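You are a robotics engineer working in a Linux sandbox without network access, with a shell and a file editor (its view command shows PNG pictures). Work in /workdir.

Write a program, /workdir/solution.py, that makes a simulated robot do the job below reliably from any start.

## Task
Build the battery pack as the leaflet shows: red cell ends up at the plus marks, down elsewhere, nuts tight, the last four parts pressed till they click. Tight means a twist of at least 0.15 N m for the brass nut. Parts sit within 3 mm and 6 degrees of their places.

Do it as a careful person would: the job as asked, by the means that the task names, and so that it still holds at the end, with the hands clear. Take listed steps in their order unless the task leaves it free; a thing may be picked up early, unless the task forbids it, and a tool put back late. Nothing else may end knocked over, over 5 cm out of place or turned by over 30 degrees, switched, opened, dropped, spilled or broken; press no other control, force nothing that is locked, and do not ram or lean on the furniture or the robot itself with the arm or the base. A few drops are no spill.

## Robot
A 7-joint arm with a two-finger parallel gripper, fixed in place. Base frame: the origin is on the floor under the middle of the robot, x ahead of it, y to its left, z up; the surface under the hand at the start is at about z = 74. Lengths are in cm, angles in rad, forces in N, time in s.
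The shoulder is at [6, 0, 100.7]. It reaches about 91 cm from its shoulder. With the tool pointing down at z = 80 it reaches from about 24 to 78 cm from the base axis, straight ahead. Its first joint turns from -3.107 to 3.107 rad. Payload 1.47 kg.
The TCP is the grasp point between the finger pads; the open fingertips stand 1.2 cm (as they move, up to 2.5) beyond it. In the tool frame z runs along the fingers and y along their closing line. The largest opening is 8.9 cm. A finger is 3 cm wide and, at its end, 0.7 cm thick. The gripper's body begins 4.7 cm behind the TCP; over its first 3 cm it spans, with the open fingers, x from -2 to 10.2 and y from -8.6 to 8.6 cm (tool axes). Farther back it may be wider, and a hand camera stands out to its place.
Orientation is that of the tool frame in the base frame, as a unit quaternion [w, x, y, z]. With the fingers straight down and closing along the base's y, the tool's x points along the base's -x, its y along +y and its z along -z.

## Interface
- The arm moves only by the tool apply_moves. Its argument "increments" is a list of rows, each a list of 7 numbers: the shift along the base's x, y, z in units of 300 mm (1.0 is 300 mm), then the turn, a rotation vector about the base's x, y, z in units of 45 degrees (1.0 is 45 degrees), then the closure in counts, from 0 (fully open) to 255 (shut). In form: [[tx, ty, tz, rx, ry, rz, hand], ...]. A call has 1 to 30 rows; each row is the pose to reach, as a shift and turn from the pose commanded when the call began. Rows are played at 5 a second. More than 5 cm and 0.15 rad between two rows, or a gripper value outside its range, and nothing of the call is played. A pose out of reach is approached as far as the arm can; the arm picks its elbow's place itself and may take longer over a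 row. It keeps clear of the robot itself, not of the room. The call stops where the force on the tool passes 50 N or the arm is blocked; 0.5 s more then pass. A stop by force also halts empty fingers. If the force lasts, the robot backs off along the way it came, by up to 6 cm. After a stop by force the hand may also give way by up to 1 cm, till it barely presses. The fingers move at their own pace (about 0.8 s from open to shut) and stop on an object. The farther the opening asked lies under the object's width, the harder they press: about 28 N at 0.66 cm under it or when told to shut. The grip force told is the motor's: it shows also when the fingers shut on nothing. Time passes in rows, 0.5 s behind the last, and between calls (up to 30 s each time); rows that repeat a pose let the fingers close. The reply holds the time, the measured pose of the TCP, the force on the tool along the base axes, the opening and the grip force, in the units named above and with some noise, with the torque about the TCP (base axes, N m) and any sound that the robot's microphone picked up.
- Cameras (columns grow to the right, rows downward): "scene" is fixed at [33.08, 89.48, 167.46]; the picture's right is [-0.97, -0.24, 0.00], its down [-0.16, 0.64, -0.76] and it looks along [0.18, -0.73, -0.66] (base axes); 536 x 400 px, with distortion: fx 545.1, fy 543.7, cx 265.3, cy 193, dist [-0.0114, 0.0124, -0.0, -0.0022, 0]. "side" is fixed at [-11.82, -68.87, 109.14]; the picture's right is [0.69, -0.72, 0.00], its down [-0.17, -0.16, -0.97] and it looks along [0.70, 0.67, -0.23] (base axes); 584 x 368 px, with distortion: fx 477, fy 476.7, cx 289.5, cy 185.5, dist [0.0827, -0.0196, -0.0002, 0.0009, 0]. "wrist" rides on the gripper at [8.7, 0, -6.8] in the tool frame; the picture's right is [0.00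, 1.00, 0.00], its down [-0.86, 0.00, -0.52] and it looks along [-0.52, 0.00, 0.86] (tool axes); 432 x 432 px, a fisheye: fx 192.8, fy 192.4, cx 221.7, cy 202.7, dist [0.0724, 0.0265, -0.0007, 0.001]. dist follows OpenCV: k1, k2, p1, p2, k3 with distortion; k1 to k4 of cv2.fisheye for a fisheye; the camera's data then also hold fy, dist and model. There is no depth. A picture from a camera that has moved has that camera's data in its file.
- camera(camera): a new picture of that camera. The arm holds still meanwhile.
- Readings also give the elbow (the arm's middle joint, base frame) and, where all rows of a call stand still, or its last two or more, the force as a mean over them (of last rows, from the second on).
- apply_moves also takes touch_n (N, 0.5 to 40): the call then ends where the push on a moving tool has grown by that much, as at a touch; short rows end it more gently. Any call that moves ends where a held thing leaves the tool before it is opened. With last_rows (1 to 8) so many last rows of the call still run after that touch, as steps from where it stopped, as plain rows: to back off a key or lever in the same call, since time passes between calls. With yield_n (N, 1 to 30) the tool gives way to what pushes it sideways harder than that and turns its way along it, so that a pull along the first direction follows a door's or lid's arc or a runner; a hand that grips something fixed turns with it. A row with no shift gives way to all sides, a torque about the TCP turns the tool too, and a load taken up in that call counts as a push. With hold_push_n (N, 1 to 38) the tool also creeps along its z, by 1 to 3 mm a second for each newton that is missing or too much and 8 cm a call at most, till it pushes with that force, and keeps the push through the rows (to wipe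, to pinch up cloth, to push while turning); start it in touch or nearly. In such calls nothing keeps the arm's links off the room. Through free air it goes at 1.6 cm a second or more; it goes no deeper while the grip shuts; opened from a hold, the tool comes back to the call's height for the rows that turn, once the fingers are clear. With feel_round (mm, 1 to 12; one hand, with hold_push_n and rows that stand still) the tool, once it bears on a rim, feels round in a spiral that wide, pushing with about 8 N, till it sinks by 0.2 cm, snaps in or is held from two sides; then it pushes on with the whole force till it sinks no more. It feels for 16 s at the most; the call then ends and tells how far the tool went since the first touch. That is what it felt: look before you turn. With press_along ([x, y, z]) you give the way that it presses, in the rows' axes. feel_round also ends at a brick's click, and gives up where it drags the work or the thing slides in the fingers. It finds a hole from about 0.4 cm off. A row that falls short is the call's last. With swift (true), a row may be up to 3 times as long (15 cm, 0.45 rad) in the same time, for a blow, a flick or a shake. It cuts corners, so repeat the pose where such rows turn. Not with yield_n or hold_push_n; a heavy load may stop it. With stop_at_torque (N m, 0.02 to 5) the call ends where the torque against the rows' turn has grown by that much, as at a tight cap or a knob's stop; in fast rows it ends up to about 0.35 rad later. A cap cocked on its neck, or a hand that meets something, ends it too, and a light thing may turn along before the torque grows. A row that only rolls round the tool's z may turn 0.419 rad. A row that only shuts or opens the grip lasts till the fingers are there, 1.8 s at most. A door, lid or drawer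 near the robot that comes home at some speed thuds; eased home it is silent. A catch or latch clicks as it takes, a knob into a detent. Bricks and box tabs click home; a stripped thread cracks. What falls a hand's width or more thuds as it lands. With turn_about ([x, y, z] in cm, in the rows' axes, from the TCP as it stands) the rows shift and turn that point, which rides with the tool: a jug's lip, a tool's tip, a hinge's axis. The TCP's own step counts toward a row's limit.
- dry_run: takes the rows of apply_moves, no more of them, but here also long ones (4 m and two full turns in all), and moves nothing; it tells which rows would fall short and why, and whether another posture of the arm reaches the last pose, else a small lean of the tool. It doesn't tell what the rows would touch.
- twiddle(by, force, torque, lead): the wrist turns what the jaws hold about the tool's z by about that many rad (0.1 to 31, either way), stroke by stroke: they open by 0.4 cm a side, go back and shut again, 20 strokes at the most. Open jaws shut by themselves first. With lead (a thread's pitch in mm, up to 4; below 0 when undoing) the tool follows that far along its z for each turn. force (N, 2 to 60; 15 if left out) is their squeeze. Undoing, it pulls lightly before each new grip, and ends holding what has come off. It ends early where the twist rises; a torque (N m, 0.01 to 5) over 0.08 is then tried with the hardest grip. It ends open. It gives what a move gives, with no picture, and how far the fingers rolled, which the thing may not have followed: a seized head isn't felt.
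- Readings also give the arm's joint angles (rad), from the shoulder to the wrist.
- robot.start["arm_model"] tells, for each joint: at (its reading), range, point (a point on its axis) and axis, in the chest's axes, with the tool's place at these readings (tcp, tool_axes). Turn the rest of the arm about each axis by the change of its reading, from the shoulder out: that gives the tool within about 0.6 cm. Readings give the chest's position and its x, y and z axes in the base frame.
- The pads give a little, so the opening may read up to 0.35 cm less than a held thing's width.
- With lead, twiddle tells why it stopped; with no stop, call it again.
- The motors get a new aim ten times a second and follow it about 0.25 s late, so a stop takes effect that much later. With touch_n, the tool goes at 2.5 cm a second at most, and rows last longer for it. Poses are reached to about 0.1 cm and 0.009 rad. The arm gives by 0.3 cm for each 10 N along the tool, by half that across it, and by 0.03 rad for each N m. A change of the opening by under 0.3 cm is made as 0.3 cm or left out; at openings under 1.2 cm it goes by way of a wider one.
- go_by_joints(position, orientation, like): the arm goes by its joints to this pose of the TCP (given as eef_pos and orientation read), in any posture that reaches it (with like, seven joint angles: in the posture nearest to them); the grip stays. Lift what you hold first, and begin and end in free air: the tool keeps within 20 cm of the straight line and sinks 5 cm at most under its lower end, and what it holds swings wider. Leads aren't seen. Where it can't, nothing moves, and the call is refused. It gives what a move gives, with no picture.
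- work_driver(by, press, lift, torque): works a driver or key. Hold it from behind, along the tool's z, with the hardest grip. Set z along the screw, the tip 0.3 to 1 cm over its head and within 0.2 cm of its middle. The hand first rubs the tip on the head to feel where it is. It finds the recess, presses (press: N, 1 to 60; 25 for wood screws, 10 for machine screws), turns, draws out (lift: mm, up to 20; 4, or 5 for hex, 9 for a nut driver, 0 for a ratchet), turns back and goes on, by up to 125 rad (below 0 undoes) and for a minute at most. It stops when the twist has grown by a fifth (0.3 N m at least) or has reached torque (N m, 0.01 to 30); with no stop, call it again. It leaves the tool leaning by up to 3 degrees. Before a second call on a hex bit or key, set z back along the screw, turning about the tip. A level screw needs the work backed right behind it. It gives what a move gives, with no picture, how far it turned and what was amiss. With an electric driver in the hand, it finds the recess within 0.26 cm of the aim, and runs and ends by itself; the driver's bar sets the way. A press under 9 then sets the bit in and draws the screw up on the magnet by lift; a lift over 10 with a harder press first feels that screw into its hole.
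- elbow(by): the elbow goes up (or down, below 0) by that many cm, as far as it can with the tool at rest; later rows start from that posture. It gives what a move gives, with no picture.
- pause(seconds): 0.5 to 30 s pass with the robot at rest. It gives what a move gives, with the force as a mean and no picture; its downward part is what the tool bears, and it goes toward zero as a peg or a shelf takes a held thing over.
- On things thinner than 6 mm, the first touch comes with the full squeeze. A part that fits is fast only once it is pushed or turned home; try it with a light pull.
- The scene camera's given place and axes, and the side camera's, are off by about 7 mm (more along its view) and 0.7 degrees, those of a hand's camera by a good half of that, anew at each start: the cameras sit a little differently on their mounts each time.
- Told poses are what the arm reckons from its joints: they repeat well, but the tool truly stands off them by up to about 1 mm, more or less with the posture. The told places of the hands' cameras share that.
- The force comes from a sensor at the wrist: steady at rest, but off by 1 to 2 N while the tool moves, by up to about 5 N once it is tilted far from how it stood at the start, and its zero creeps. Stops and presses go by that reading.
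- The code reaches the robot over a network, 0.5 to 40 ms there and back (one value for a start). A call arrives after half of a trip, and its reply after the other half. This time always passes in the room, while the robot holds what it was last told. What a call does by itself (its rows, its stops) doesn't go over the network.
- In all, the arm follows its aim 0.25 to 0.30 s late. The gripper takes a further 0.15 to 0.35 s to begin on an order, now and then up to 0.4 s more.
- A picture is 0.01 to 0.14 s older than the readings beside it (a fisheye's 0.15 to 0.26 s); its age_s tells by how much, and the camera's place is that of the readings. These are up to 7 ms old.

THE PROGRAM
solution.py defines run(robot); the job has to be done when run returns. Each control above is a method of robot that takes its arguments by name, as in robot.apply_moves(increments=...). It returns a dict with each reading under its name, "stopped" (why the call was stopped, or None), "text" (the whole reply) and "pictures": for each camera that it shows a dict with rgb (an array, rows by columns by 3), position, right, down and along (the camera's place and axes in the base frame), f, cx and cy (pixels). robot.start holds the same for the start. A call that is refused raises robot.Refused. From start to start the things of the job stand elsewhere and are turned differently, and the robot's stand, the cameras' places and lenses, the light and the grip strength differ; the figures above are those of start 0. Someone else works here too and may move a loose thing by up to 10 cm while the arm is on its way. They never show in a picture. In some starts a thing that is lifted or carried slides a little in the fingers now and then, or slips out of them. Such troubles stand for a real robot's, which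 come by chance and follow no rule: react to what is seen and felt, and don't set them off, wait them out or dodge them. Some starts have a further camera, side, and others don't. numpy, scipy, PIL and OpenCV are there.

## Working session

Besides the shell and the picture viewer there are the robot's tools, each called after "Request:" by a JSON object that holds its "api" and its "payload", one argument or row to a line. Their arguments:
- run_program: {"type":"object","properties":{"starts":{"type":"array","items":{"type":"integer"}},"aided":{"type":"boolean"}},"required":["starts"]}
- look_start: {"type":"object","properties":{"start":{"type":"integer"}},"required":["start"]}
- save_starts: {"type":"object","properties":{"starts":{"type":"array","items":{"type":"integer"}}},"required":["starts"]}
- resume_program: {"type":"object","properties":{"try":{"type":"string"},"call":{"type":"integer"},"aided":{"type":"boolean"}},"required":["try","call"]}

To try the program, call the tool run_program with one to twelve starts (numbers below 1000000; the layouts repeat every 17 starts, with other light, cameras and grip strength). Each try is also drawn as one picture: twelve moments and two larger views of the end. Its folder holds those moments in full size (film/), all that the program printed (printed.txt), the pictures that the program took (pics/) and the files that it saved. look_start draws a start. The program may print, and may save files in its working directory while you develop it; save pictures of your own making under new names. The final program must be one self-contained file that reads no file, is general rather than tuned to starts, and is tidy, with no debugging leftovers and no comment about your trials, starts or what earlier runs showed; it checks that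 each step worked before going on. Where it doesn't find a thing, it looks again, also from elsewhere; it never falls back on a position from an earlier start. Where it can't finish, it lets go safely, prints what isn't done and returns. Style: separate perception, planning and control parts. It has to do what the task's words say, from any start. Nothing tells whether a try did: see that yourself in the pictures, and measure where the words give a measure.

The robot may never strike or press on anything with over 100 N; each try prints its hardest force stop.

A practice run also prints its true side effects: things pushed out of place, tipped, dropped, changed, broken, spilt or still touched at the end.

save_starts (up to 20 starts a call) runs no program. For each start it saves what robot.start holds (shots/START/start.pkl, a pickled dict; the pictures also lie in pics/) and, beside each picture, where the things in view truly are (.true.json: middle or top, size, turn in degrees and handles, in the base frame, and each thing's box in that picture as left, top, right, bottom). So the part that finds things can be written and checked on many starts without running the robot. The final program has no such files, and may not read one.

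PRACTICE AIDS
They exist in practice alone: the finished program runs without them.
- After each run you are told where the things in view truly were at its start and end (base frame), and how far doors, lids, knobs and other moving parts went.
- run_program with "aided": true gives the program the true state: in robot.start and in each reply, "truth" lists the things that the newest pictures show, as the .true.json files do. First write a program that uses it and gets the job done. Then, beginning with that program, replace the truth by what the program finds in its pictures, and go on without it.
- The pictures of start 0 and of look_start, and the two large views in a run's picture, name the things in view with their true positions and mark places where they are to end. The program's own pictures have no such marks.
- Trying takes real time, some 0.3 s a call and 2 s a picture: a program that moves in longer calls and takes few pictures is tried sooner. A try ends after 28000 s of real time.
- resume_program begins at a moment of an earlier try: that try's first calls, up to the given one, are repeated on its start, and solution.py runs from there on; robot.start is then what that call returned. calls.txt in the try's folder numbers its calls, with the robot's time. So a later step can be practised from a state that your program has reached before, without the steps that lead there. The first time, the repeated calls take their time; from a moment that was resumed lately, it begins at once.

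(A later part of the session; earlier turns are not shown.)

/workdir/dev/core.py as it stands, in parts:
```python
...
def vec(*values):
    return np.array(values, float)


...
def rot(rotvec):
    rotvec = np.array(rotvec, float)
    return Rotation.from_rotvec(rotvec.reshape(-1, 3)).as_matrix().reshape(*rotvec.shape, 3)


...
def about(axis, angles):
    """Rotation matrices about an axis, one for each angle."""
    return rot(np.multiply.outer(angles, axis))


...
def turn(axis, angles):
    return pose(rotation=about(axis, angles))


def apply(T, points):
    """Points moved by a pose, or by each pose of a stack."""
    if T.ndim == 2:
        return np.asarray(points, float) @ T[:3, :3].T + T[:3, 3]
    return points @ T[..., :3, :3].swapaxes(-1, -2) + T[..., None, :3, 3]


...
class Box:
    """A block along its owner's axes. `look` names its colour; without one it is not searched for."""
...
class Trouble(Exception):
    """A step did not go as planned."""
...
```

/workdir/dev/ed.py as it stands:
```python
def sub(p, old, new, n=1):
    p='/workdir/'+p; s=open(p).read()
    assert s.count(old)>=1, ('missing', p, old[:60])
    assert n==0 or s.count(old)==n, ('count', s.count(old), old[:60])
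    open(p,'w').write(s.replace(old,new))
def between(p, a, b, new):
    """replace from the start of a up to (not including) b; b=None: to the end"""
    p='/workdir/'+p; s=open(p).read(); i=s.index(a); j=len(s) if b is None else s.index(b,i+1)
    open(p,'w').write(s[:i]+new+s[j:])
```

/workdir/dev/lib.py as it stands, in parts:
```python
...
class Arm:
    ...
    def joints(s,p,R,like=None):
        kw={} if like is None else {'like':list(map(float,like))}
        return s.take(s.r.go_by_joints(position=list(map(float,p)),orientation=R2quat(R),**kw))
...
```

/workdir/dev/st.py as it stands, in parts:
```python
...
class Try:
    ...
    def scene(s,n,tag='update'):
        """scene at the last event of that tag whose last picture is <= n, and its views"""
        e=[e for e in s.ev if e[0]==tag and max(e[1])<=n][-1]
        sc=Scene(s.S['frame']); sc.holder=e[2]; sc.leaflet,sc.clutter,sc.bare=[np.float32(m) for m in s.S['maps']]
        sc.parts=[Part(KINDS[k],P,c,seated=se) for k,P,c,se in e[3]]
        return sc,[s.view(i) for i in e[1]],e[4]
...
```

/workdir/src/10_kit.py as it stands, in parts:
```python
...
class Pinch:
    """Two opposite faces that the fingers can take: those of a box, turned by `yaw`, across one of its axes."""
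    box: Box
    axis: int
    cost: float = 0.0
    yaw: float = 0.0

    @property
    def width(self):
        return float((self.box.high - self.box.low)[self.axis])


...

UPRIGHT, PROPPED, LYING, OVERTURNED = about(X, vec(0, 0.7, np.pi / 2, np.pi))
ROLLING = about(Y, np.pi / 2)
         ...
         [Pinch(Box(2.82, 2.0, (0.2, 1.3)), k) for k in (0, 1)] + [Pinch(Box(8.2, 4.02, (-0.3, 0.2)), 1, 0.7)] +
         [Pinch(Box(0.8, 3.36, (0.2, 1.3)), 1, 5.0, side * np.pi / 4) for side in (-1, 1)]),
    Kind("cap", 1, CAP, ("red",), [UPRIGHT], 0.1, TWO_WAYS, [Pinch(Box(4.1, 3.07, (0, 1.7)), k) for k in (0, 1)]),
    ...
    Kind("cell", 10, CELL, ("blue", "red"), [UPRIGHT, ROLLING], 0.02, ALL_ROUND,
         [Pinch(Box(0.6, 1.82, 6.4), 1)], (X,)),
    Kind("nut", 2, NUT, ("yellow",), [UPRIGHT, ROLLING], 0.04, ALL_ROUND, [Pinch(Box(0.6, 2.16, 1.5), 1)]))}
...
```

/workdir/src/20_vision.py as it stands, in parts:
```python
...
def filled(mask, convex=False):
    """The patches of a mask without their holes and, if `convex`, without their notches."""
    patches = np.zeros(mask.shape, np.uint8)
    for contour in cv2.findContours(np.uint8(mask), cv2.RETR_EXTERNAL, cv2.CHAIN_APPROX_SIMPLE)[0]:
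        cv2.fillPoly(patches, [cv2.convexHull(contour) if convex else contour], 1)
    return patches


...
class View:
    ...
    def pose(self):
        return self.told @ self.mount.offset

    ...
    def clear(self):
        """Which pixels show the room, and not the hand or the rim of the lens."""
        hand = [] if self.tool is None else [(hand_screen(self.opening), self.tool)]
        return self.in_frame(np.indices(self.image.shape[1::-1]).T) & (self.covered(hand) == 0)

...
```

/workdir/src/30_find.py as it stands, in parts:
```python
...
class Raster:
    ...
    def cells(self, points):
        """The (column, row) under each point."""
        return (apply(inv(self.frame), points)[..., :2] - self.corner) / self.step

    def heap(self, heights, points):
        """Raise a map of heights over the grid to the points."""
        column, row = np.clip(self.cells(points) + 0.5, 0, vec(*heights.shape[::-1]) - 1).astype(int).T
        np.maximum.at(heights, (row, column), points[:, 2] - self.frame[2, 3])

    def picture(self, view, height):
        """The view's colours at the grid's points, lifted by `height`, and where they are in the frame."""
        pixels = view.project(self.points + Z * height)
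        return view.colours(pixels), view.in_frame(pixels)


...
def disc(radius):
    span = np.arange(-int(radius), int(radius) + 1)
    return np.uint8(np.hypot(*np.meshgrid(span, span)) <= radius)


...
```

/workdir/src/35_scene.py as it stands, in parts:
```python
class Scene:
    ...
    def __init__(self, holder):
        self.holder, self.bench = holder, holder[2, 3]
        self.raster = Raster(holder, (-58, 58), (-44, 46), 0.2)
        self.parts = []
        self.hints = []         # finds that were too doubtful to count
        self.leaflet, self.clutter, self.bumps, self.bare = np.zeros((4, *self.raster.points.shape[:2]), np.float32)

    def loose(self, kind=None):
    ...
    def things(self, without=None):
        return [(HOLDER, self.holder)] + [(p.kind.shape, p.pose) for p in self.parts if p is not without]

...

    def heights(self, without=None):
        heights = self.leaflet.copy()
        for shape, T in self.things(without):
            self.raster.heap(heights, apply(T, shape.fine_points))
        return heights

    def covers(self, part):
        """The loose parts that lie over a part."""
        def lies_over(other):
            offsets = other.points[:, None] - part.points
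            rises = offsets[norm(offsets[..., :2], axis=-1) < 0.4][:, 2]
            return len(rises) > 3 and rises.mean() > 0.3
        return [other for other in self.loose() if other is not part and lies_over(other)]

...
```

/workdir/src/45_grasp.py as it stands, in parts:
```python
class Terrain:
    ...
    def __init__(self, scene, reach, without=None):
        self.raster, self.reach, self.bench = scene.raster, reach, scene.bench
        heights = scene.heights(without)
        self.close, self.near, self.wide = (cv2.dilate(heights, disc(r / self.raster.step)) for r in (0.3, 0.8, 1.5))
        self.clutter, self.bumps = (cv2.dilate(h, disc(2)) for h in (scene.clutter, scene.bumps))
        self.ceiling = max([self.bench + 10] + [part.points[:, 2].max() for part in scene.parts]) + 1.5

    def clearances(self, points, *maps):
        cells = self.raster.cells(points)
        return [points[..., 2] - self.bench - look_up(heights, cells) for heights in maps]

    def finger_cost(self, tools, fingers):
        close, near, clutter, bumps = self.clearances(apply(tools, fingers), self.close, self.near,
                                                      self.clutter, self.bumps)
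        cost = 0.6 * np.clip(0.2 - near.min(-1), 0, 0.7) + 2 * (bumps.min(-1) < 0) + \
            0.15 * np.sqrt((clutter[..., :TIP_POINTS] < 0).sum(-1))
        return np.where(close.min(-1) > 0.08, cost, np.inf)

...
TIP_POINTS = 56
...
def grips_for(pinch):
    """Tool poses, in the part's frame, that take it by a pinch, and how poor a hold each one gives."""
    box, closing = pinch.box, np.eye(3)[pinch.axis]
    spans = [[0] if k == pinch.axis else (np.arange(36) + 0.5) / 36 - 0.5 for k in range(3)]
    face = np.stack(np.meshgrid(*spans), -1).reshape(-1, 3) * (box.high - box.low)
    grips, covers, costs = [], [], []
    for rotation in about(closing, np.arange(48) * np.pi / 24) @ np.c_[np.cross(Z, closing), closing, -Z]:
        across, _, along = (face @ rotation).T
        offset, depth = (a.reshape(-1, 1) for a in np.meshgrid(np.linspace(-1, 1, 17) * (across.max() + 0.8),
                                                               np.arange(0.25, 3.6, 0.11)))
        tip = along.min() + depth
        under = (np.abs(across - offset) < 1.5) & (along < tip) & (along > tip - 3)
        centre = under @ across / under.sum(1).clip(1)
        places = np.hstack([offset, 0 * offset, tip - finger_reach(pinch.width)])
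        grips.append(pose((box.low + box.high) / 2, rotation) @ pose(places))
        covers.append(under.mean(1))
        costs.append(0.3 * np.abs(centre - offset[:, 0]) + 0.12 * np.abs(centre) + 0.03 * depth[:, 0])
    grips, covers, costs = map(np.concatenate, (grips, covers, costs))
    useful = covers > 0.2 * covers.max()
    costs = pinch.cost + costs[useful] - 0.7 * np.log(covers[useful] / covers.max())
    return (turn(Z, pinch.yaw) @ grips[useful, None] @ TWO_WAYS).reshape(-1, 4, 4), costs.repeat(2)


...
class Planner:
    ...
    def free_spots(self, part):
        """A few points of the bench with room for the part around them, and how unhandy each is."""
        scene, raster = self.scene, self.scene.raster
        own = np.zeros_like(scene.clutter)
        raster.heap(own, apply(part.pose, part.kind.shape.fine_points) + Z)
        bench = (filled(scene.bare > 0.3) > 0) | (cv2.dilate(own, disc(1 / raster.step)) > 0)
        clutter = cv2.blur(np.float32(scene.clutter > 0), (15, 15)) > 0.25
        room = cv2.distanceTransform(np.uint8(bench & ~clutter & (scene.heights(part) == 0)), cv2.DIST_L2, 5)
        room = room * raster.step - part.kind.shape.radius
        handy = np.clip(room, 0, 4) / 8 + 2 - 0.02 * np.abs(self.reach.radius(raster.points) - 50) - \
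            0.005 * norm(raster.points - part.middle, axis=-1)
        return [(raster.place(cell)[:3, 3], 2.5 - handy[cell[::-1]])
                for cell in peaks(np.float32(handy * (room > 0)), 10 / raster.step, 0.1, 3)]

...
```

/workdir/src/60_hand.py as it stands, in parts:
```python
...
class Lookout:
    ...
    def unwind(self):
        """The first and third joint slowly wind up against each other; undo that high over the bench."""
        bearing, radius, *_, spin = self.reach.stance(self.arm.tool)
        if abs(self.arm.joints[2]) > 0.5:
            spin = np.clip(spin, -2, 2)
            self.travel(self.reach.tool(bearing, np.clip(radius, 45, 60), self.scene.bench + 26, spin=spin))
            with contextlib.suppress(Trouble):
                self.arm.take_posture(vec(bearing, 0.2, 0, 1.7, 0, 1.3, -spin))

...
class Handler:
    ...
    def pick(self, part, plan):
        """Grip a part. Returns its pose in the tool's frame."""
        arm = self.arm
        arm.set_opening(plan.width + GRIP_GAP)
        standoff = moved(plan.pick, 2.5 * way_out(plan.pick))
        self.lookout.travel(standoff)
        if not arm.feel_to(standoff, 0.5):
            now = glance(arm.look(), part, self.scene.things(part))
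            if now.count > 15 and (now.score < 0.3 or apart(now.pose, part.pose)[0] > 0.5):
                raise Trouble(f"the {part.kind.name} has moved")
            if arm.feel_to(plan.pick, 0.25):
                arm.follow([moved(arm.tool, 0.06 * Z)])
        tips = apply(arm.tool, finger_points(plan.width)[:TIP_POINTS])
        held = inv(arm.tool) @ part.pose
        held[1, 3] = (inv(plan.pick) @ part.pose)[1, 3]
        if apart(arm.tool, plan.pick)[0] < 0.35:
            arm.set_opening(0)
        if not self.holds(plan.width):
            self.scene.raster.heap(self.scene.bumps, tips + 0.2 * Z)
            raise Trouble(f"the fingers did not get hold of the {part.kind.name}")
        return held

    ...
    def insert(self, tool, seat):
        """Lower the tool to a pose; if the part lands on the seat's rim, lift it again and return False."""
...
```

```bash
cd /workdir && cat src/30_find.py; cat dev/st.py dev/ed.py dev/lg.sh dev/par.sh
```

```text
# ======================================================================================================
# Perception: finding things on the bench
# ======================================================================================================

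NOMINAL_BENCH = 74.0


def balance_colours(view):
    """Set the camera's gains so that the bench, which fills most of the picture's middle, has its usual tint."""
    rows, columns = view.image.shape[:2]
    middle = view.image[rows // 5:rows * 3 // 5, columns // 4:columns * 3 // 4].reshape(-1, 3) + 1
    warmth = middle[:, 0] / middle[:, 2]
    bench = middle[np.abs(warmth / np.percentile(warmth, 60) - 1) < 0.1]
    view.mount.gain = BENCH_TINT / np.median(bench / bench[:, 1:2], axis=0)


class Raster:
    """A level grid of points over a rectangle in the xy plane of a frame."""

    def __init__(self, frame, x, y, step):
        self.frame, self.corner, self.step = frame, vec(x[0], y[0]), step
        columns, rows = np.meshgrid(np.arange(*x, step), np.arange(*y, step))
        self.points = apply(frame, np.stack([columns, rows, 0 * rows], -1))

    def place(self, cell, yaw=0.0, height=0.0):
        """The pose at a (column, row) of the grid."""
        return self.frame @ pose((*(self.corner + self.step * vec(*cell)), height), rot(Z * yaw))

    def cells(self, points):
        """The (column, row) under each point."""
        return (apply(inv(self.frame), points)[..., :2] - self.corner) / self.step

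    def heap(self, heights, points):
        """Raise a map of heights over the grid to the points."""
        column, row = np.clip(self.cells(points) + 0.5, 0, vec(*heights.shape[::-1]) - 1).astype(int).T
        np.maximum.at(heights, (row, column), points[:, 2] - self.frame[2, 3])

    def picture(self, view, height):
        """The view's colours at the grid's points, lifted by `height`, and where they are in the frame."""
        pixels = view.project(self.points + Z * height)
        return view.colours(pixels), view.in_frame(pixels)


def spot_holder(view, near=(0, 0), within=95):
    """The pose of the best dark rectangle in a wooden frame, or None if the view shows no such thing."""
    raster = Raster(pose((*near, NOMINAL_BENCH)), (-within, within), (-within, within), 0.4)
    rgb, valid = raster.picture(view, 2.7)
    red, yellow, light = tints(rgb)
    wood = valid & (red > 0.12) & (red < 0.6) & (yellow > 0.2)
    if not wood.any():
        return None
    dark = valid & (red + yellow < 0.35) & (light < np.median(light[wood]) - 0.25)
    across, down = np.meshgrid(*[np.arange(-28, 29) * raster.step] * 2)
    best, found = 0.5, None
    for yaw in np.arange(0, np.pi, np.pi / 60):
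        x = np.abs(across * np.cos(yaw) + down * np.sin(yaw))
        y = np.abs(down * np.cos(yaw) - across * np.sin(yaw))
        beyond = np.maximum(x - 8.3, y - 2.95)
        inner, ring = beyond < 0, (beyond > 0.3) & (beyond < 1.8)
        score = cv2.filter2D(np.float32(dark), -1, inner / inner.sum()) * \
            cv2.filter2D(np.float32(wood), -1, ring / ring.sum())
        _, peak, _, cell = cv2.minMaxLoc(score)
        if peak > best:
            best, found = peak, raster.place(cell, yaw)
    if found is not None and found[:2, 1] @ found[:2, 3] < 0:
        found = found @ turn(Z, np.pi)
    return found


def disc(radius):
    span = np.arange(-int(radius), int(radius) + 1)
    return np.uint8(np.hypot(*np.meshgrid(span, span)) <= radius)


def colour_votes(views, raster, colour, heights, known=()):
    """For each point of the raster, lifted by each of the heights, the share of the views that show the colour there.

    What the `known` (shape, pose) pairs cover does not count.
    """
    points = raster.points + np.multiply.outer(heights, Z)[..., None, None, :]
    shown, seen = 0, 0
    for view in views:
        pixels, free = view.project(points), 1 - cv2.dilate(view.covered(known), disc(1))
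        weight = look_up(view.clear * (0.4 + 0.6 * free), pixels) * (30 / norm(raster.points - view.eye, axis=-1)) ** 2
        shown, seen = shown + weight * look_up(free * (view.gaps[colour] == 0), pixels), seen + weight
    return np.float32(shown / (seen + 0.3))


def peaks(votes, spacing, least, count):
    """Up to `count` cells with the highest votes, `spacing` cells apart."""
    found = []
    for _ in range(count):
        _, peak, _, cell = cv2.minMaxLoc(votes)
        if peak < least:
            break
        found.append(cell)
        cv2.circle(votes, cell, int(spacing), 0, cv2.FILLED)
    return found


def nearest_views(views, point, count=6):
    showing = [view for view in views if look_up(view.clear, view.project(point))]
    return sorted(showing, key=lambda view: norm(view.eye - point))[:count]


def stands_tall(kind, rotation):
    """Whether this is a standing cell, whose foot a rack may hide."""
    return kind.name == "cell" and abs(rotation[2, 2]) > 0.9


def patch_misfit(view, clouds, colours):
    """How badly each cloud of points fits the view's patches of these colours: it should fill one, but not jut out."""
    pixels = view.project(clouds)
    gaps = np.min([look_up(view.gaps[colour], pixels) for colour in colours], axis=0)
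    gaps = np.minimum(gaps * norm(view.eye - clouds[0, 0]) / view.focal[0], 1.0)
    centred = pixels - pixels.mean(1, keepdims=True)
    areas = np.sqrt(np.abs(np.linalg.det(centred.swapaxes(1, 2) @ centred)))
    return np.where(look_up(view.clear, pixels), gaps, 0.03).mean(1) + 0.08 * (1 - areas / areas.max())


def lay_in_patches(views, kind, rest, wobble, spot):
    """A pose, resting near a spot, in which the part lies within patches of its colours in most views, or None."""
    random = np.random.default_rng(0)
    middle = middle_of(kind.body)
    points = random.permutation(kind.body - middle) @ rest.T
    foot = points[:, 2].min()
    shown = points[points[:, 2] > foot + (1.9 if stands_tall(kind, rest) else -1)][:50]
    spread = vec(*[0.25 * kind.shape.radius] * 2, 0.6, wobble, wobble, 0.4)
    guesses = np.r_[spot - Z * foot, 0, 0, 0] + np.outer(np.arange(12) * np.pi / 6, np.eye(6)[5])
    for scale in np.geomspace(1, 0.05, 16):
        steps = scale * spread * random.normal(size=(144, 6))
        steps[::2] += (1 - scale) * np.subtract(*random.choice(guesses, (2, 72)))
        guesses = np.vstack([guesses, guesses.repeat(12, 0) + steps])
        poses = pose(guesses[:, :3], rot(guesses[:, 3:] * (1, 1, 0)) @ about(Z, guesses[:, 5]))
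        misfits = np.sort([patch_misfit(view, apply(poses, shown), kind.colours) for view in views], axis=0)
        misfits = np.average(misfits, 0, np.minimum(np.arange(len(views), 0, -1) ** 2, 7))
        height = apply(poses, points)[..., 2].min(1) - spot[2]
        lean, astray = norm(guesses[:, 3:5], axis=1), norm(guesses[:, :2] - spot[:2], axis=1) / kind.shape.radius
        oddness = np.maximum(-0.2 * height, 0.02 * height) + 0.01 * lean + 0.05 * (lean ** 4 + astray ** 4)
        order = np.argsort(misfits + oddness)
        guesses = guesses[order[:12]]
    return poses[order[0]] @ pose(rotation=rest) @ pose(-middle) if misfits[order[0]] < 0.35 else None


@dataclass(eq=False)
class Part:
    kind: Kind
    pose: np.ndarray
    score: float = 1.0
    evidence: int = 0       # how many points of its outline could be seen
    seated: bool = False
    failures: int = 0

    @property
    def middle(self):
        return apply(self.pose, self.kind.shape.middle)

    @property
    def points(self):
        return apply(self.pose, self.kind.shape.points)

    def distance(self, other):
        """The gap to another part; below 0 where they would overlap."""
        return min(a.kind.shape.distance(apply(inv(a.pose), np.vstack([b.points, b.points.mean(0)]))).min()
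                   for a, b in ((self, other), (other, self)))


def colour_share(views, kind, T, others):
    """The share of the part's visible surface that has the right colour, as a mean over its colours."""
    shares = []
    for colour, points in kind.paint.items():
        points = apply(T, points)
        right = np.concatenate([look_up(view.gaps[colour], view.project(points))[
            view.sees(points, [*others, (kind.shape, T)])] < 2.5 for view in views])
        shares.append((right.sum() + 1) / (len(right) + 2))
    return np.mean(shares)


def fit_part(views, kind, guess, bench, others=()):
    """The part whose outline fits the views best near the guessed pose, rated by outline and colour.

    If it fits nearly as well level on the bench, it is taken to be so.
    """
    middle = apply(guess, kind.shape.middle)
    views = nearest_views(views, middle) or views[-1:]
    if stands_tall(kind, guess):
        others = [*others, (RACK_HOLE, pose((*middle[:2], bench)))]
    wobble = max(kind.wobble, np.arccos(np.abs(guess[2, :3]).max().clip(0, 1)))
    fit = fit_shape(views, kind.shape, guess, [0.8] * 3 + [wobble] * 2 + [0.3], others=others)
    up = max(np.vstack([fit.pose[:3, :3].T, -fit.pose[:3, :3].T]), key=lambda axis: axis[2])
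    middle = apply(fit.pose, kind.shape.middle)
    level = pose(middle, rot(swing(up, Z))) @ pose(-middle) @ fit.pose
    level = moved(level, Z * (bench - apply(level, kind.shape.points)[:, 2].min()))
    if fit.score > 0.1 and norm(apply(level - fit.pose, kind.shape.points), axis=1).max() < 2.2 - 1.5 * fit.score:
        flat = fit_shape(views, kind.shape, level, [0.8, 0.8, 0.003, 0, 0, 0.3], (6, 4, 3, 3, 2), others)
        fit = flat if flat.score > fit.score - 0.06 else fit
    sunk = apply(fit.pose, kind.shape.points)[:, 2].min() < bench - 0.6
    on_its_head = kind.name in ("case", "fuse") and fit.pose[2, 2] < -0.7
    trust = min(1, 0.2 + colour_share(views, kind, fit.pose, others)) / (2 if sunk or on_its_head else 1)
    return Part(kind, fit.pose, fit.score * trust, fit.count)


def fit_either_way(views, kind, guess, bench, others):
    """Fit a part, and then settle which way round it is."""
    first = fit_part(views, kind, guess, bench, others)
    middle = middle_of(kind.body)
    ways = [first.pose @ pose(middle, rot(np.pi * flip)) @ pose(-middle) for flip in (0 * X, *kind.flips)]
    again = [fit_part(views, kind, T, bench, others) for T in ways if first.score > 0.08]
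    return max([first, *again], key=lambda part: part.score)


def glance(view, part, others):
    """Where on its support a single view shows a part to be."""
    return fit_shape([view], part.kind.shape, part.pose, [0.5, 0.5, 0, 0, 0, 0.1], others=others)


def grip_depth(kind, held, opening):
    """How far a held part could slide along the fingers before it leaves them."""
    points = apply(held, kind.shape.points)
    return min(3.0, finger_reach(opening) - points[np.abs(points[:, 0]) < 1.6, 2].min(initial=2.0))


def fit_in_hand(view, kind, held):
    """The pose, in the tool's frame, of a part that may have slid and swivelled between the pads."""
    slides = np.arange(0, max(grip_depth(kind, held, view.opening), 0.1), 0.4)
    fits = [fit_shape([view], kind.shape, view.tool @ moved(held, Z * slide), [0.1, 0.02, 0.4, 0.01, 0.07, 0.01],
                      (10, 8, 6, 4, 3, 3, 2), axes=view.tool[:3, :3]) for slide in slides]
    fit = max(fits, key=lambda fit: fit.score - 0.03 * apart(fit.pose, view.tool @ held)[0])
    now = inv(view.tool) @ fit.pose
    return now if fit.score > 0.35 and norm(apply(now - held, kind.body), axis=1).max() > 0.15 else held


def search(views, kind, raster, allowed, others):
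    """Yield the parts of a kind that the views may show resting on the allowed cells of the raster."""
    size = min(kind.shape.radius, 1.3 if kind.name == "cell" else 6) / raster.step
    for rest in kind.rests + [PROPPED] * kind.flat:
        tall = np.ptp(kind.shape.points @ rest[2])
        votes = colour_votes(views, raster, kind.colours[0], 0.5 + tall * vec(0.4, 0.6)).min(0)
        votes = cv2.GaussianBlur(votes, (0, 0), size / 4) - 0.8 * cv2.GaussianBlur(votes, (0, 0), 1.2 * size)
        for cell in peaks(votes * allowed, 1.5 * size, 0.06, 2 * kind.count + 2):
            spot = raster.place(cell)[:3, 3]
            near = nearest_views(views, spot + Z * tall / 2)
            if len(near) > 1 and all(shape is not kind.shape or norm(T[:2, 3] - spot[:2]) > 1 for shape, T in others):
                guess = lay_in_patches(near, kind, rest, kind.wobble, spot)
                if guess is not None:
                    yield fit_either_way(near, kind, guess, spot[2], others)


def search_strays(views, kind, raster, allowed, others):
    """Yield the parts of a kind that may lie anyhow, also on top of things, where the views show unexplained colour."""
    size = min(kind.shape.radius, 4) / raster.step
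    heights = np.arange(0.5, 14, 1.0)
    votes = colour_votes(views, raster, kind.colours[0], heights, others if kind.name == "cell" else [
        (shape, T) for shape, T in others if shape.solids[0].look == kind.colours[0]])
    votes = np.array([cv2.GaussianBlur(layer ** 2, (0, 0), size / 4) for layer in votes])
    for cell in peaks(votes.max(0) * allowed, size, 0.12, 3):
        middle = raster.place(cell, height=heights[votes[:, cell[1], cell[0]].argmax()])[:3, 3]
        near = nearest_views(views, middle)
        for rest in kind.rests * (len(near) > 1):
            guess = lay_in_patches(near, kind, rest, 0.4, middle - Z * np.ptp(kind.body @ rest[2]) / 2)
            if guess is not None:
                yield fit_either_way(near, kind, guess, raster.frame[2, 3], others)


def leaflet_heights(views, raster):
    """The heights of the leaflets over the raster: big white sheets behind the work that lean back."""
    white = sum(colour_votes(views, raster, colour, 0) for colour in ("white", "green")) > 0.5
    white = np.uint8(white & (apply(inv(raster.frame), raster.points)[..., 1] > 5))
    white = cv2.morphologyEx(white, cv2.MORPH_CLOSE, disc(1 / raster.step))
    white = cv2.morphologyEx(filled(white), cv2.MORPH_OPEN, np.ones([int(6 / raster.step) * 2 + 1] * 2))
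    heights = np.zeros(white.shape, np.float32)
    for contour in cv2.findContours(white, cv2.RETR_EXTERNAL, cv2.CHAIN_APPROX_SIMPLE)[0]:
        sheet = cv2.dilate(cv2.drawContours(0 * white, [contour], 0, 1, cv2.FILLED), disc(1.2 / raster.step))
        corners = np.array([raster.place(c)[:3, 3] for c in cv2.approxPolyDP(contour, 1 / raster.step, True)[:, 0]])
        sides = np.roll(corners, -1, 0) - corners
        inward = np.cross(sides, Z) * np.sign(np.cross(sides, corners)[:, 2].sum())
        front = np.argmax((inward * unit(corners * (1, 1, 0))).sum(1))
        behind = (raster.points - corners[front]) @ unit(inward[front])
        heights = np.maximum(heights, sheet * np.clip(1.75 * (behind + 0.8), 0, 27))
    return np.float32(heights)


def relief(views, raster, known):
    """The heights of low things that are not among the known (shape, pose) pairs.

    The pictures of an edge fall on each other only when they are laid into the plane at that edge's height.
    """
    levels = np.arange(0, 2.9, 0.4)
    slopes, weights = np.zeros((len(levels), 2, *raster.points.shape[:2])), 0.5
    for view in views:
        usable = view.clear & (cv2.dilate(view.covered(known), disc(4)) == 0)
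        nearness = (30 / norm(raster.points - view.eye, axis=-1).clip(30)) ** 2
        pixels = [view.project(raster.points + Z * level) for level in levels]
        light = [np.log(view.colours(p)[..., 1].clip(0) + 12) for p in pixels]
        light = [cv2.GaussianBlur(a, (0, 0), 0.6) - cv2.GaussianBlur(a, (0, 0), 2.5) for a in light]
        slope = np.stack(np.gradient(light, axis=(1, 2)), 1)
        slope *= nearness / (norm(slope, axis=1, keepdims=True) + 0.03)
        slopes += slope * look_up(usable, np.array(pixels))[:, None]
        weights += nearness * look_up(view.clear, np.array(pixels))
    agreement = np.array([cv2.GaussianBlur(a ** 2, (0, 0), 1.0) for a in norm(slopes, axis=1) / weights])
    best = agreement.max(0)
    edge = (best > 0.05) & (best > 0.55 * cv2.dilate(best, disc(0.8 / raster.step)))
    wide = np.array([cv2.GaussianBlur(a ** 2, (0, 0), 2.0) for a in agreement])
    return np.float32(edge * levels[wide.argmax(0)])
"""Load a try's state.pkl and pictures."""
import sys,glob,json,pickle,os,time; sys.path.insert(0,'/workdir/dev')
from core import *
np.set_printoptions(precision=2, suppress=True, linewidth=200)
NM = dict(case='pack case', plate='contact plate', board='circuit board', cap='terminal guard', fuse='blade fuse', cell='battery cell', nut='brass nut')
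class Try:
    def __init__(s,name):
        s.dir='/workdir/runs/'+name; s.S=pickle.load(open(s.dir+'/state.pkl','rb')); s.ev=s.S['ev']
        s.mount=Mount(); s.mount.offset=s.S['offset']; s.mount.gain=s.S['gain']
        s.files=sorted([f for f in glob.glob(s.dir+'/pics/*_wrist.png') if not f.endswith('/000_wrist.png')],key=lambda f:int(f.split('/')[-1].split('_')[0]))
        s.op=dict(s.S['views'])
        s.calls=[int(l.split()[0]) for l in open(s.dir+'/calls.txt') if 'camera' in l] if os.path.exists(s.dir+'/calls.txt') else []
    def view(s,n):
        f=s.files[n-1]; p=json.load(open(f[:-4]+'.json')); p['rgb']=cv2.imread(f)[...,::-1]
        v=View(p,s.mount,opening=s.op[n]); v.tool=v.told@inv(CAMERA_IN_TOOL); v.n=n; v.file=f; return v
    def scene(s,n,tag='update'):
        """scene at the last event of that tag whose last picture is <= n, and its views"""
        e=[e for e in s.ev if e[0]==tag and max(e[1])<=n][-1]
        sc=Scene(s.S['frame']); sc.holder=e[2]; sc.leaflet,sc.clutter,sc.bare=[np.float32(m) for m in s.S['maps']]
        sc.parts=[Part(KINDS[k],P,c,seated=se) for k,P,c,se in e[3]]
        return sc,[s.view(i) for i in e[1]],e[4]
def crop(v,point,r=60,things=(),scale=3):
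    im=cv2.resize(cv2.imread(v.file),None,fx=scale,fy=scale,interpolation=cv2.INTER_CUBIC)
    for sh,T in things:
        rows,_=sh.outline(apply(inv(T),v.eye),0.25); P=apply(T,rows[:,:3]); P=P[v.sees(P)]
        for q in v.project(P): cv2.circle(im,tuple(np.int32((q+.5)*scale)),1,(0,255,0),-1)
    c=(v.project(point)+.5)*scale
    return cv2.getRectSubPix(im,(2*r*scale,2*r*scale),tuple(map(float,c)))
from mont import mont
def mapim(sc):
    h=sc.heights(); im=np.dstack([np.clip(sc.bare*120,0,255),np.clip(sc.clutter*80,0,255),np.clip((h>0)*70+h*7,0,255)]).astype(np.uint8); return im[::-1].copy()
def reach_of(n): return Reach(pickle.load(open(f'/workdir/shots/{n%17}/start.pkl','rb')))
Part.__repr__=lambda p:'%s%s t%.0f s%.2f'%(p.kind.name,p.middle,np.degrees(angle_between(p.pose[:3,2],Z)),p.score)
def sub(p, old, new, n=1):
    p='/workdir/'+p; s=open(p).read()
    assert s.count(old)>=1, ('missing', p, old[:60])
    assert n==0 or s.count(old)==n, ('count', s.count(old), old[:60])
    open(p,'w').write(s.replace(old,new))
def between(p, a, b, new):
    """replace from the start of a up to (not including) b; b=None: to the end"""
    p='/workdir/'+p; s=open(p).read(); i=s.index(a); j=len(s) if b is None else s.index(b,i+1)
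    open(p,'w').write(s[:i]+new+s[j:])
#!/bin/sh
# lg.sh try from-pattern [n] : log lines from the pattern on
awk -v p="$2" '$0~p{f=1} f' /workdir/runs/$1/log.txt | grep -v "in probes 1 " | sed 's/ real [0-9]*//; s/  */ /g; s/\[ /[/g' | cut -c1-150 | head -${3:-30}
#!/bin/sh
# par.sh script args... : two at a time
s=$1; shift; echo "$@" | tr ' ' '\n' | sed 's#runs/##' | OMP_NUM_THREADS=1 xargs -P2 -n1 python $s
```

```bash
cd /workdir && cat > /tmp/e.py <<'EOF'
import sys; sys.path.insert(0,'dev')
from ed import *
# pinch turned about any axis; end-to-end pinch for cells
sub('src/10_kit.py','''those of a box, turned by `yaw`, across one of its axes."""
    box: Box
    axis: int
    cost: float = 0.0
    yaw: float = 0.0
''','''those of a box, which may be turned, across one of its axes."""
    box: Box
    axis: int
    cost: float = 0.0
    rotvec: tuple = (0, 0, 0)
''')
sub('src/10_kit.py','1, 5.0, side * np.pi / 4)','1, 5.0, Z * side * np.pi / 4)')
sub('src/10_kit.py','[Pinch(Box(0.6, 1.82, 6.4), 1)], (X,)),','[Pinch(Box(0.6, 1.82, 6.4), 1), Pinch(Box(1.2, 6.5, 1.2), 1, 2.0, X * np.pi / 2)], (X,)),')
sub('src/45_grasp.py','(turn(Z, pinch.yaw) @ grips','(pose(rotation=rot(pinch.rotvec)) @ grips')
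sub('src/10_kit.py','UPRIGHT, PROPPED, LYING, OVERTURNED = about(X, vec(0, 0.7, np.pi / 2, np.pi))','UPRIGHT, PROPPED, LYING = about(X, vec(0, 0.7, np.pi / 2))')
# bumps as a list
sub('src/35_scene.py','''        self.leaflet, self.clutter, self.bumps, self.bare = np.zeros((4, *self.raster.points.shape[:2]), np.float32)
''','''        self.bumps = []         # where the fingertips were in each failed grip since the last good one
        self.leaflet, self.clutter, self.bare = np.zeros((3, *self.raster.points.shape[:2]), np.float32)
''')
between('src/30_find.py','    def heap(self, heights, points):','    def picture(','''    def heap(self, points, spread=0.0):
        """The map of the points' heights over the grid, each spread out that far."""
        heights = np.zeros(self.points.shape[:2], np.float32)
        column, row = np.clip(self.cells(points) + 0.5, 0, vec(*heights.shape[::-1]) - 1).astype(int).T
        np.maximum.at(heights, (row, column), points[:, 2] - self.frame[2, 3])
        return cv2.dilate(heights, disc(spread / self.step))

''')
between('src/35_scene.py','    def heights(self, without=None):','    def covers(','''    def heights(self, without=None):
        """The map of all that stands on the bench; a part that is left out may have something unseen under it."""
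        points = np.vstack([apply(T, shape.fine_points) for shape, T in self.things(without)])
        heights = np.maximum(self.leaflet, self.raster.heap(points))
        raised = without.points[:, 2].min() - self.bench if without and not without.kind.flat else 0
        return np.maximum(heights, self.raster.heap(without.points, 3).clip(0, raised)) if raised > 0.8 else heights

''')
sub('src/45_grasp.py','''        self.clutter, self.bumps = (cv2.dilate(h, disc(2)) for h in (scene.clutter, scene.bumps))
''','''        self.clutter = cv2.dilate(scene.clutter, disc(2))
        self.bumps = [self.raster.heap(tips + 0.2 * Z, 0.4) for tips in scene.bumps]
''')
between('src/45_grasp.py','        close, near, clutter, bumps = self.clearances(','        return np.where(close.min','''        points = apply(tools, fingers)
        close, near = self.clearances(points, self.close, self.near)
        clutter, *bumps = (np.sqrt((gaps < 0).sum(-1))
                           for gaps in self.clearances(points[..., :TIP_POINTS, :], self.clutter, *self.bumps))
        cost = 0.6 * np.clip(0.2 - near.min(-1), 0, 0.7) + 0.15 * clutter + 0.4 * sum(bumps)
''')
sub('src/45_grasp.py','''        own = np.zeros_like(scene.clutter)
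        raster.heap(own, apply(part.pose, part.kind.shape.fine_points) + Z)
        bench = (filled(scene.bare > 0.3) > 0) | (cv2.dilate(own, disc(1 / raster.step)) > 0)
''','''        bench = (filled(scene.bare > 0.3) > 0) | (raster.heap(part.points + Z, 1.0) > 0)
''')
sub('src/60_hand.py','''            self.scene.raster.heap(self.scene.bumps, tips + 0.2 * Z)
            raise Trouble(f"the fingers did not get hold of the {part.kind.name}")
''','''            self.scene.bumps.append(tips)
            raise Trouble(f"the fingers did not get hold of the {part.kind.name}")
        self.scene.bumps.clear()
''')
sub('src/60_hand.py','abs(self.arm.joints[2]) > 0.5','abs(self.arm.joints[2]) > 0.6')
EOF
python /tmp/e.py; grep -n "heap\|OVERTURNED" src/*.py dev/t_*.py; sh dev/mk.sh; cat src/20_vision.py; cat dev/t_plan.py
```

```text
src/30_find.py:35:    def heap(self, points, spread=0.0):
src/35_scene.py:30:        heights = np.maximum(self.leaflet, self.raster.heap(points))
src/35_scene.py:32:        return np.maximum(heights, self.raster.heap(without.points, 3).clip(0, raised)) if raised > 0.8 else heights
src/45_grasp.py:11:        self.bumps = [self.raster.heap(tips + 0.2 * Z, 0.4) for tips in scene.bumps]
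src/45_grasp.py:104:        plan = self.cheapest(part, goals, np.zeros(len(goals)), 0.3 if part.kind.name == "case" else 1.06)
src/45_grasp.py:132:                plan = self.cheapest(part, goals, costs, 1.0)
src/45_grasp.py:153:        bench = (filled(scene.bare > 0.3) > 0) | (raster.heap(part.points + Z, 1.0) > 0)
src/45_grasp.py:162:    def cheapest(self, part, goals, goal_costs, most_tilt):


# ======================================================================================================
# Perception: pictures, and fitting shapes to their edges
# ======================================================================================================

BENCH_TINT = vec(1.24, 1.0, 0.72)


def likeness(look, rgb):
    """How much colours look like the named one; it falls across the outline of a thing of that colour."""
    r, g, b = np.moveaxis(np.log(np.maximum(rgb, 0) + 12), -1, 0)
    if look == "red":
        return np.minimum(r - g, 0.9)
    if look == "blue":
        return b - r
    if look == "green":
        return g - 0.7 * r - 0.3 * b
    if look == "yellow":
        return np.minimum(1.5 * g - 0.5 * r - b, 1.0)
    if look == "white":
        return b - 0.75 * r
    if look == "grey":
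        return 0.7 * b - r
    return (r + g + b) / (3 if look == "bright" else -3)


def tints(rgb):
    """Red over green, green over blue and brightness, all as logarithms."""
    r, g, b = np.moveaxis(np.log(np.maximum(rgb, 0) + 6), -1, 0)
    return r - g, g - b, (r + g + b) / 3


def colour_masks(rgb):
    """Which pixels have the colour of which kind of part."""
    red, yellow, light = tints(rgb)
    return {"red": (red > 0.62) & (yellow < 0.6),
            "blue": (yellow < 0.04) & (red + yellow < -0.04),
            "green": (red < -0.02) & (yellow > 0.12),
            "yellow": (yellow > 0.36 + 0.9 * red) & (red > 0.05) & (red < 0.55),
            "wood": (red > 0.12) & (red < 0.5) & (yellow > 0.22) & (yellow < 0.7),
            "grey": (np.abs(red - 0.06) < 0.16) & (np.abs(yellow - 0.05) < 0.18),
            "black": (np.abs(red - 0.06) < 0.16) & (np.abs(yellow - 0.05) < 0.2) & (light < 4.7),
            "white": (np.abs(red - 0.03) < 0.1) & (np.abs(yellow - 0.08) < 0.15) & (light > 4.3)}


def filled(mask, convex=False):
    """The patches of a mask without their holes and, if `convex`, without their notches."""
    patches = np.zeros(mask.shape, np.uint8)
    for contour in cv2.findContours(np.uint8(mask), cv2.RETR_EXTERNAL, cv2.CHAIN_APPROX_SIMPLE)[0]:
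        cv2.fillPoly(patches, [cv2.convexHull(contour) if convex else contour], 1)
    return patches


def look_up(image, pixels):
    """The values of an image at the nearest whole pixels."""
    column, row = np.moveaxis(np.clip(pixels + 0.5, 0, vec(*image.shape[1::-1]) - 1).astype(int), -1, 0)
    return image[row, column]


class Mount:
    """What is known of one camera: its true pose relative to the told one, and its colour balance."""

    def __init__(self):
        self.offset = np.eye(4)
        self.gain = np.ones(3)


class View:
    """One picture with its camera. A picture of the hand camera also knows the hand's pose and opening."""

    def __init__(self, picture, mount, tool=None, opening=None):
        axes = np.array([picture["right"], picture["down"], picture["along"]], float).T
        self.told = pose(picture["position"], rot(rotvec_of(axes)))
        self.mount, self.tool, self.opening = mount, tool, opening
        self.focal = vec(picture["f"], picture.get("fy", picture["f"]))
        self.centre = vec(picture["cx"], picture["cy"])
        self.dist = np.array(picture.get("dist", np.zeros(5)), float)
        self.fisheye = picture.get("model") == "fisheye"
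        self.image = cv2.GaussianBlur(np.asarray(picture["rgb"], np.float32), (0, 0), 0.6)

    @property
    def pose(self):
        return self.told @ self.mount.offset

    @property
    def eye(self):
        return self.pose[:3, 3]

    def project(self, points):
        x, y, z = np.moveaxis(apply(inv(self.pose), points), -1, 0)
        k = self.dist
        if self.fisheye:
            radius = np.hypot(x, y) + 1e-12
            angle = np.arctan2(radius, z)
            scale = angle * np.polyval([*k[3::-1], 1], angle ** 2) / radius
            u, v = x * scale, y * scale
        else:
            x, y = np.clip([x, y] / np.maximum(z, 1e-3), -1.2, 1.2)
            square = x * x + y * y
            scale = np.polyval([k[4], k[1], k[0], 1], square)
            u = x * scale + 2 * k[2] * x * y + k[3] * (square + 2 * x * x)
            v = y * scale + k[2] * (square + 2 * y * y) + 2 * k[3] * x * y
        return np.stack([u, v], -1) * self.focal + self.centre

    def in_frame(self, pixels, border=4):
        size = vec(*self.image.shape[1::-1])
        inside = ((pixels > border) & (pixels < size - 1 - border)).all(-1)
        if self.fisheye:
            inside &= norm((pixels - self.centre) / self.focal, axis=-1) < 1.15
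        return inside

    def colours(self, pixels):
        grid = pixels.astype(np.float32)
        found = cv2.remap(self.image, grid[..., 0], grid[..., 1], cv2.INTER_CUBIC, borderMode=cv2.BORDER_REPLICATE)
        return found * self.mount.gain.astype(np.float32)

    def covered(self, things):
        """Which pixels the (shape, pose) pairs cover."""
        mask = np.zeros(self.image.shape[:2], np.uint8)
        for shape, T in things:
            for solid in shape.solids:
                pixels = np.clip(self.project(apply(T, solid.surface(3))), -1e4, 1e4)
                cv2.fillConvexPoly(mask, cv2.convexHull(np.int32(pixels + 0.5)), 1)
        return mask

    def clear(self):
        """Which pixels show the room, and not the hand or the rim of the lens."""
        hand = [] if self.tool is None else [(hand_screen(self.opening), self.tool)]
        return self.in_frame(np.indices(self.image.shape[1::-1]).T) & (self.covered(hand) == 0)

    def gaps(self):
        """For each colour, how far each pixel is from a patch of it; the fittings of green parts count as green."""
        return {colour: cv2.distanceTransform(1 - filled(mask & self.clear, colour == "green"), cv2.DIST_L2, 3)
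                for colour, mask in colour_masks(self.image * self.mount.gain).items()}

    def sees(self, points, others=(), with_hand=True):
        """Which points are in the frame and hidden neither by the hand nor by the (shape, pose) pairs."""
        seen = self.in_frame(self.project(points))
        if with_hand and self.tool is not None:
            others = [*others, (hand_screen(self.opening), self.tool)]
        eye = self.eye
        rays = unit(points - eye)
        for shape, T in others:
            if (norm(np.cross(apply(T, shape.middle) - eye, rays), axis=1) < shape.radius).any():
                back = inv(T)
                seen &= ~shape.hides(apply(back, eye), apply(back, points))
        return seen


@dataclass
class Edges:
    """Outline points of a shape in one view, matched to the picture."""
    points: np.ndarray     # in the base frame
    slopes: np.ndarray     # pixels outward for each cm that a point moves
    misses: np.ndarray     # pixels outward from a point to the edge in the picture
    weights: np.ndarray    # 0 where no edge was found
    owners: np.ndarray     # index of the solid


def match_edges(view, shape, T, reach, others=(), with_hand=True):
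    """Search the picture across the shape's outline, up to `reach` pixels to each side.

    No edge can be expected where the outline runs in front of another thing of the same shape and colours.
    """
    eye = apply(inv(T), view.eye)
    rows, owners = shape.outline(eye, 2.5 * norm(eye - shape.middle) / view.focal[0])
    points = apply(T, rows[:, :3])
    seen = view.sees(2 * points - view.eye, [other for other in others if other[0] is shape], False)
    seen = (seen | np.array([s.flat for s in shape.solids])[owners]) & view.sees(points, others, with_hand)
    points, rows, owners = points[seen], rows[seen], owners[seen]
    if not len(points):
        return Edges(points, points, np.zeros(0), np.zeros(0), owners)
    pixels = view.project(points)
    jacobian = np.stack([view.project(points + 0.01 * axis) - pixels for axis in (X, Y, Z)], -1) / 0.01
    along, out = (np.einsum("nij,nj->ni", jacobian, rows[:, k:k + 3] @ T[:3, :3].T) for k in (3, 6))
    normals = unit(np.c_[-along[:, 1], along[:, 0]])
    normals *= np.where((normals * out).sum(1) < 0, -1, 1)[:, None]

    offsets = np.arange(-np.ceil(reach) - 2, np.ceil(reach) + 2.1, 0.5)
    strips = view.colours(pixels[:, None] + offsets[:, None] * normals[:, None])
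    like = np.zeros(strips.shape[:2])
    for i in np.unique(owners):
        like[owners == i] = likeness(shape.solids[i].look, strips[owners == i])
    change = norm(strips[:, 2:] - strips[:, :-2], axis=-1)
    before, here, after = change[:, 2:-4], change[:, 3:-3], change[:, 4:-2]
    drop = like[:, :-8] - like[:, 8:]
    strength = np.clip(drop / 0.25, 0, 1) * here / (here + 3) * ((here >= before) & (here > after))
    best = np.argmax(strength * np.exp(-0.7 * (offsets[4:-4] / reach) ** 2), axis=1)
    pick = np.arange(len(best)), best
    fine = 0.25 * (after[pick] - before[pick]) / np.maximum(2 * here[pick] - before[pick] - after[pick], 1e-6)
    weights = np.where(strength[pick] > 0.15, strength[pick], 0)
    misses = np.where(weights > 0, offsets[4:-4][best] + fine, 0)
    return Edges(points, np.einsum("ni,nij->nj", normals, jacobian), misses, weights, owners)


def robust(edges, reach):
    return edges.weights / (1 + (edges.misses / (0.35 * reach)) ** 2) ** 2


def levers(edges, origin):
    """Pixels outward for each cm of shift and each rad of turn about the origin."""
    return np.c_[edges.slopes, np.cross(edges.points - origin, edges.slopes)]


@dataclass
class Fit:
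    pose: np.ndarray
    score: float           # share of the visible outline that lies on an edge of the right colour
    count: int             # number of visible outline points


def fit_shape(views, shape, guess, slack, reaches=(8, 7, 6, 5, 4, 3, 3, 2), others=(), axes=np.eye(3)):
    """Move a shape from the guessed pose till its outline lies on the edges in all views.

    `slack` is how far the guess may be off along and about each of the `axes`.
    """
    frame = np.kron(np.eye(2), axes)
    stiffness = frame @ np.diag(4 / np.maximum(slack, 1e-5) ** 2) @ frame.T
    T = guess
    for reach in reaches:
        normal, pull = stiffness.copy(), stiffness @ difference(guess, T)
        for view in views:
            edges = match_edges(view, shape, T, reach, others)
            rows, weights = levers(edges, T[:3, 3]), robust(edges, reach) * min(1, (3 / reach) ** 2)
            normal += rows.T * weights @ rows
            pull += rows.T @ (weights * edges.misses)
        step = np.linalg.solve(normal, pull)
        T = moved(T, step[:3], step[3:])
    return rate_shape(views, shape, T, others)


def rate_shape(views, shape, T, others=()):
    matches = [match_edges(view, shape, T, 2, others) for view in views]
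    hits = np.concatenate([(e.weights > 0) * np.exp(-(e.misses / 1.3) ** 4) for e in matches])
    return Fit(T, float(hits.sum() / (len(hits) + 2)), len(hits))


def calibrate(views, holder):
    """Find how the hand camera sits on its mount, from the fingers and the holder; returns the holder's pose."""
    mount = views[0].mount
    stiffness = np.diag(1 / vec(2, 2, 2, 0.001, 0.001, 0.2, 0.5, 0.5, 0.5, 0.02, 0.02, 0.02) ** 2)
    guess = holder
    mount.offset = np.eye(4)
    for reach in np.repeat((12, 10, 9, 8, 6, 5, 4, 3, 2), 3):
        normal = stiffness.copy()
        pull = stiffness @ np.r_[difference(guess, holder), difference(np.eye(4), mount.offset)]
        for view in views:
            to_camera = np.kron(np.eye(2), view.pose[:3, :3])
            for shape, T, share in ((HOLDER, holder, 1.0), (finger_pads(view.opening), view.tool, 0.3)):
                edges = match_edges(view, shape, T, reach, with_hand=shape is HOLDER)
                rows = np.c_[levers(edges, T[:3, 3]) * (shape is HOLDER), -levers(edges, view.eye) @ to_camera]
                weights = share * robust(edges, reach)
                normal += rows.T * weights @ rows
                pull += rows.T @ (weights * edges.misses)
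        step = np.linalg.solve(normal, pull)
        holder = moved(holder, step[:3], step[3:6])
        mount.offset = mount.offset @ pose(step[6:9], rot(step[9:]))
    return holder
import sys; sys.path.insert(0,'/workdir/dev')
from st import *
def scene_of(name):
    return Try(name).scene(20,'after')[0], reach_of(int(name.split('start')[1]))
def show(R,p,pl):
    if not pl: return 'NONE'
    g=inv(p.pose)@pl.pick; return 'c%.1f w%.1f t%.0f/%.0f'%(pl.cost,pl.width,np.degrees(angle_between(pl.pick[:3,2],-Z)),np.degrees(angle_between((pl.goal@g)[:3,2],-Z)))
if __name__=='__main__':
  for s in sys.argv[1:]:
    sc,R=scene_of(s); P=Planner(sc,R); out=[]; t0=time.time()
    for seat in CELL_SEATS+[PLATE_SEAT]+NUT_SEATS+CLICK_SEATS:
        c=[p for p in sc.loose(seat.kind) if seat.kind.name!='cell' or p.pose[2,2]*seat.pose[2,2]>0]
        if seat.base=='case' and sc.lacks(KINDS['case']): continue
        if not c: out.append(seat.kind.name+' MISSING'); continue
        p=min(c,key=lambda p:R.radius(p.middle)); o=seat.kind.name+' '
        for k in range(4):
            pl=P.next_step(p,seat)
            if not pl or pl.seat: break
            o+='stage '+show(R,p,pl)+' > '; p.pose=pl.goal
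        if k or not pl or pl.cost>1.8: out.append(o+show(R,p,pl))
        p.pose=sc.goal(seat); p.seated=True
    print(s,'%.0fs'%(time.time()-t0),'; '.join(out))
```

```bash
cd /workdir && for s in 55 58 62 63; do echo == $s; grep -n "PRINT" runs/034_start$s/log.txt | grep -v FAKE | cut -c1-130 | awk '{k=$0; sub(/^[^P]*PRINT/,"",k); if(k!=p) print; p=k}' | head -12; done
```

```text
== 55
51: 683 #87 PRINT While placing cell 5 of the back row: the fingers did not get hold of the cell
91:1263 #156 PRINT While placing cell 5 of the front row: the fingers did not get hold of the cell
133:1826 #215 PRINT FAILED placing cell 5 of the front row: cell 5 of the front row could not be placed
208:3233 #335 PRINT The battery pack is built.
== 58
28: 310 #36 PRINT While placing cell 1 of the back row: the cell does not go in
33: 360 #43 PRINT While placing cell 1 of the back row: stopped in row 5: the held thing left the tool; the commanded pose is now 
48: 556 #67 PRINT While placing cell 2 of the back row: the cell cannot be gripped
87:1172 #137 PRINT While placing cell 2 of the front row: the fingers did not get hold of the cell
90:1244 #146 PRINT While placing cell 2 of the front row: the cell cannot be gripped
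98:1423 #162 PRINT While placing cell 2 of the front row: the fingers did not get hold of the cell
101:1500 #171 PRINT While placing cell 2 of the front row: the cell cannot be gripped
109:1674 #187 PRINT While placing cell 2 of the front row: the fingers did not get hold of the cell
120:2036 #243 PRINT While placing cell 2 of the front row: the cell cannot be gripped
123:2075 #246 PRINT FAILED placing cell 2 of the front row: cell 2 of the front row could not be placed
130:2324 #288 PRINT While placing cell 3 of the front row: the cell cannot be gripped
137:2601 #331 PRINT While placing cell 3 of the front row: the fingers did not get hold of the cell
== 62
75: 951 #116 PRINT While placing cell 2 of the front row: the cell does not go in
126:1346 #161 PRINT While placing cell 2 of the front row: the cell cannot be gripped
137:1581 #197 PRINT While placing cell 4 of the front row: the cell cannot be gripped
159:1925 #237 PRINT While placing cell 5 of the front row: the cell cannot be gripped
193:2390 #288 PRINT FAILED placing cell 5 of the front row: cell 5 of the front row could not be placed
201:2487 #299 PRINT While placing the contact plate: the fingers did not get hold of the plate
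221:2864 #334 PRINT While placing the right nut: the fingers did not get hold of the nut
256:3249 #393 PRINT FAILED screwing on the right nut: the right nut could not be placed
257:3249 #393 PRINT Stopped: the right nut could not be placed. Not done: screwing on the right nut, tightening the nuts, clicking
== 63
37: 598 #79 PRINT While placing cell 5 of the back row: stopped in row 5: the held thing left the tool; the commanded pose is now 
42: 665 #86 PRINT While placing cell 5 of the back row: the fingers did not get hold of the cell
61: 910 #117 PRINT While placing cell 3 of the front row: stopped in row 4: the held thing left the tool; the commanded pose is no
83:1132 #142 PRINT While placing cell 5 of the front row: the fingers did not get hold of the cell
129:2098 #219 PRINT While placing the circuit board: the fingers did not get hold of the board
159:2447 #271 PRINT FAILED clicking in the circuit board: the circuit board could not be placed
160:2447 #271 PRINT Stopped: the circuit board could not be placed. Not done: clicking in the circuit board, clicking in the case,
```

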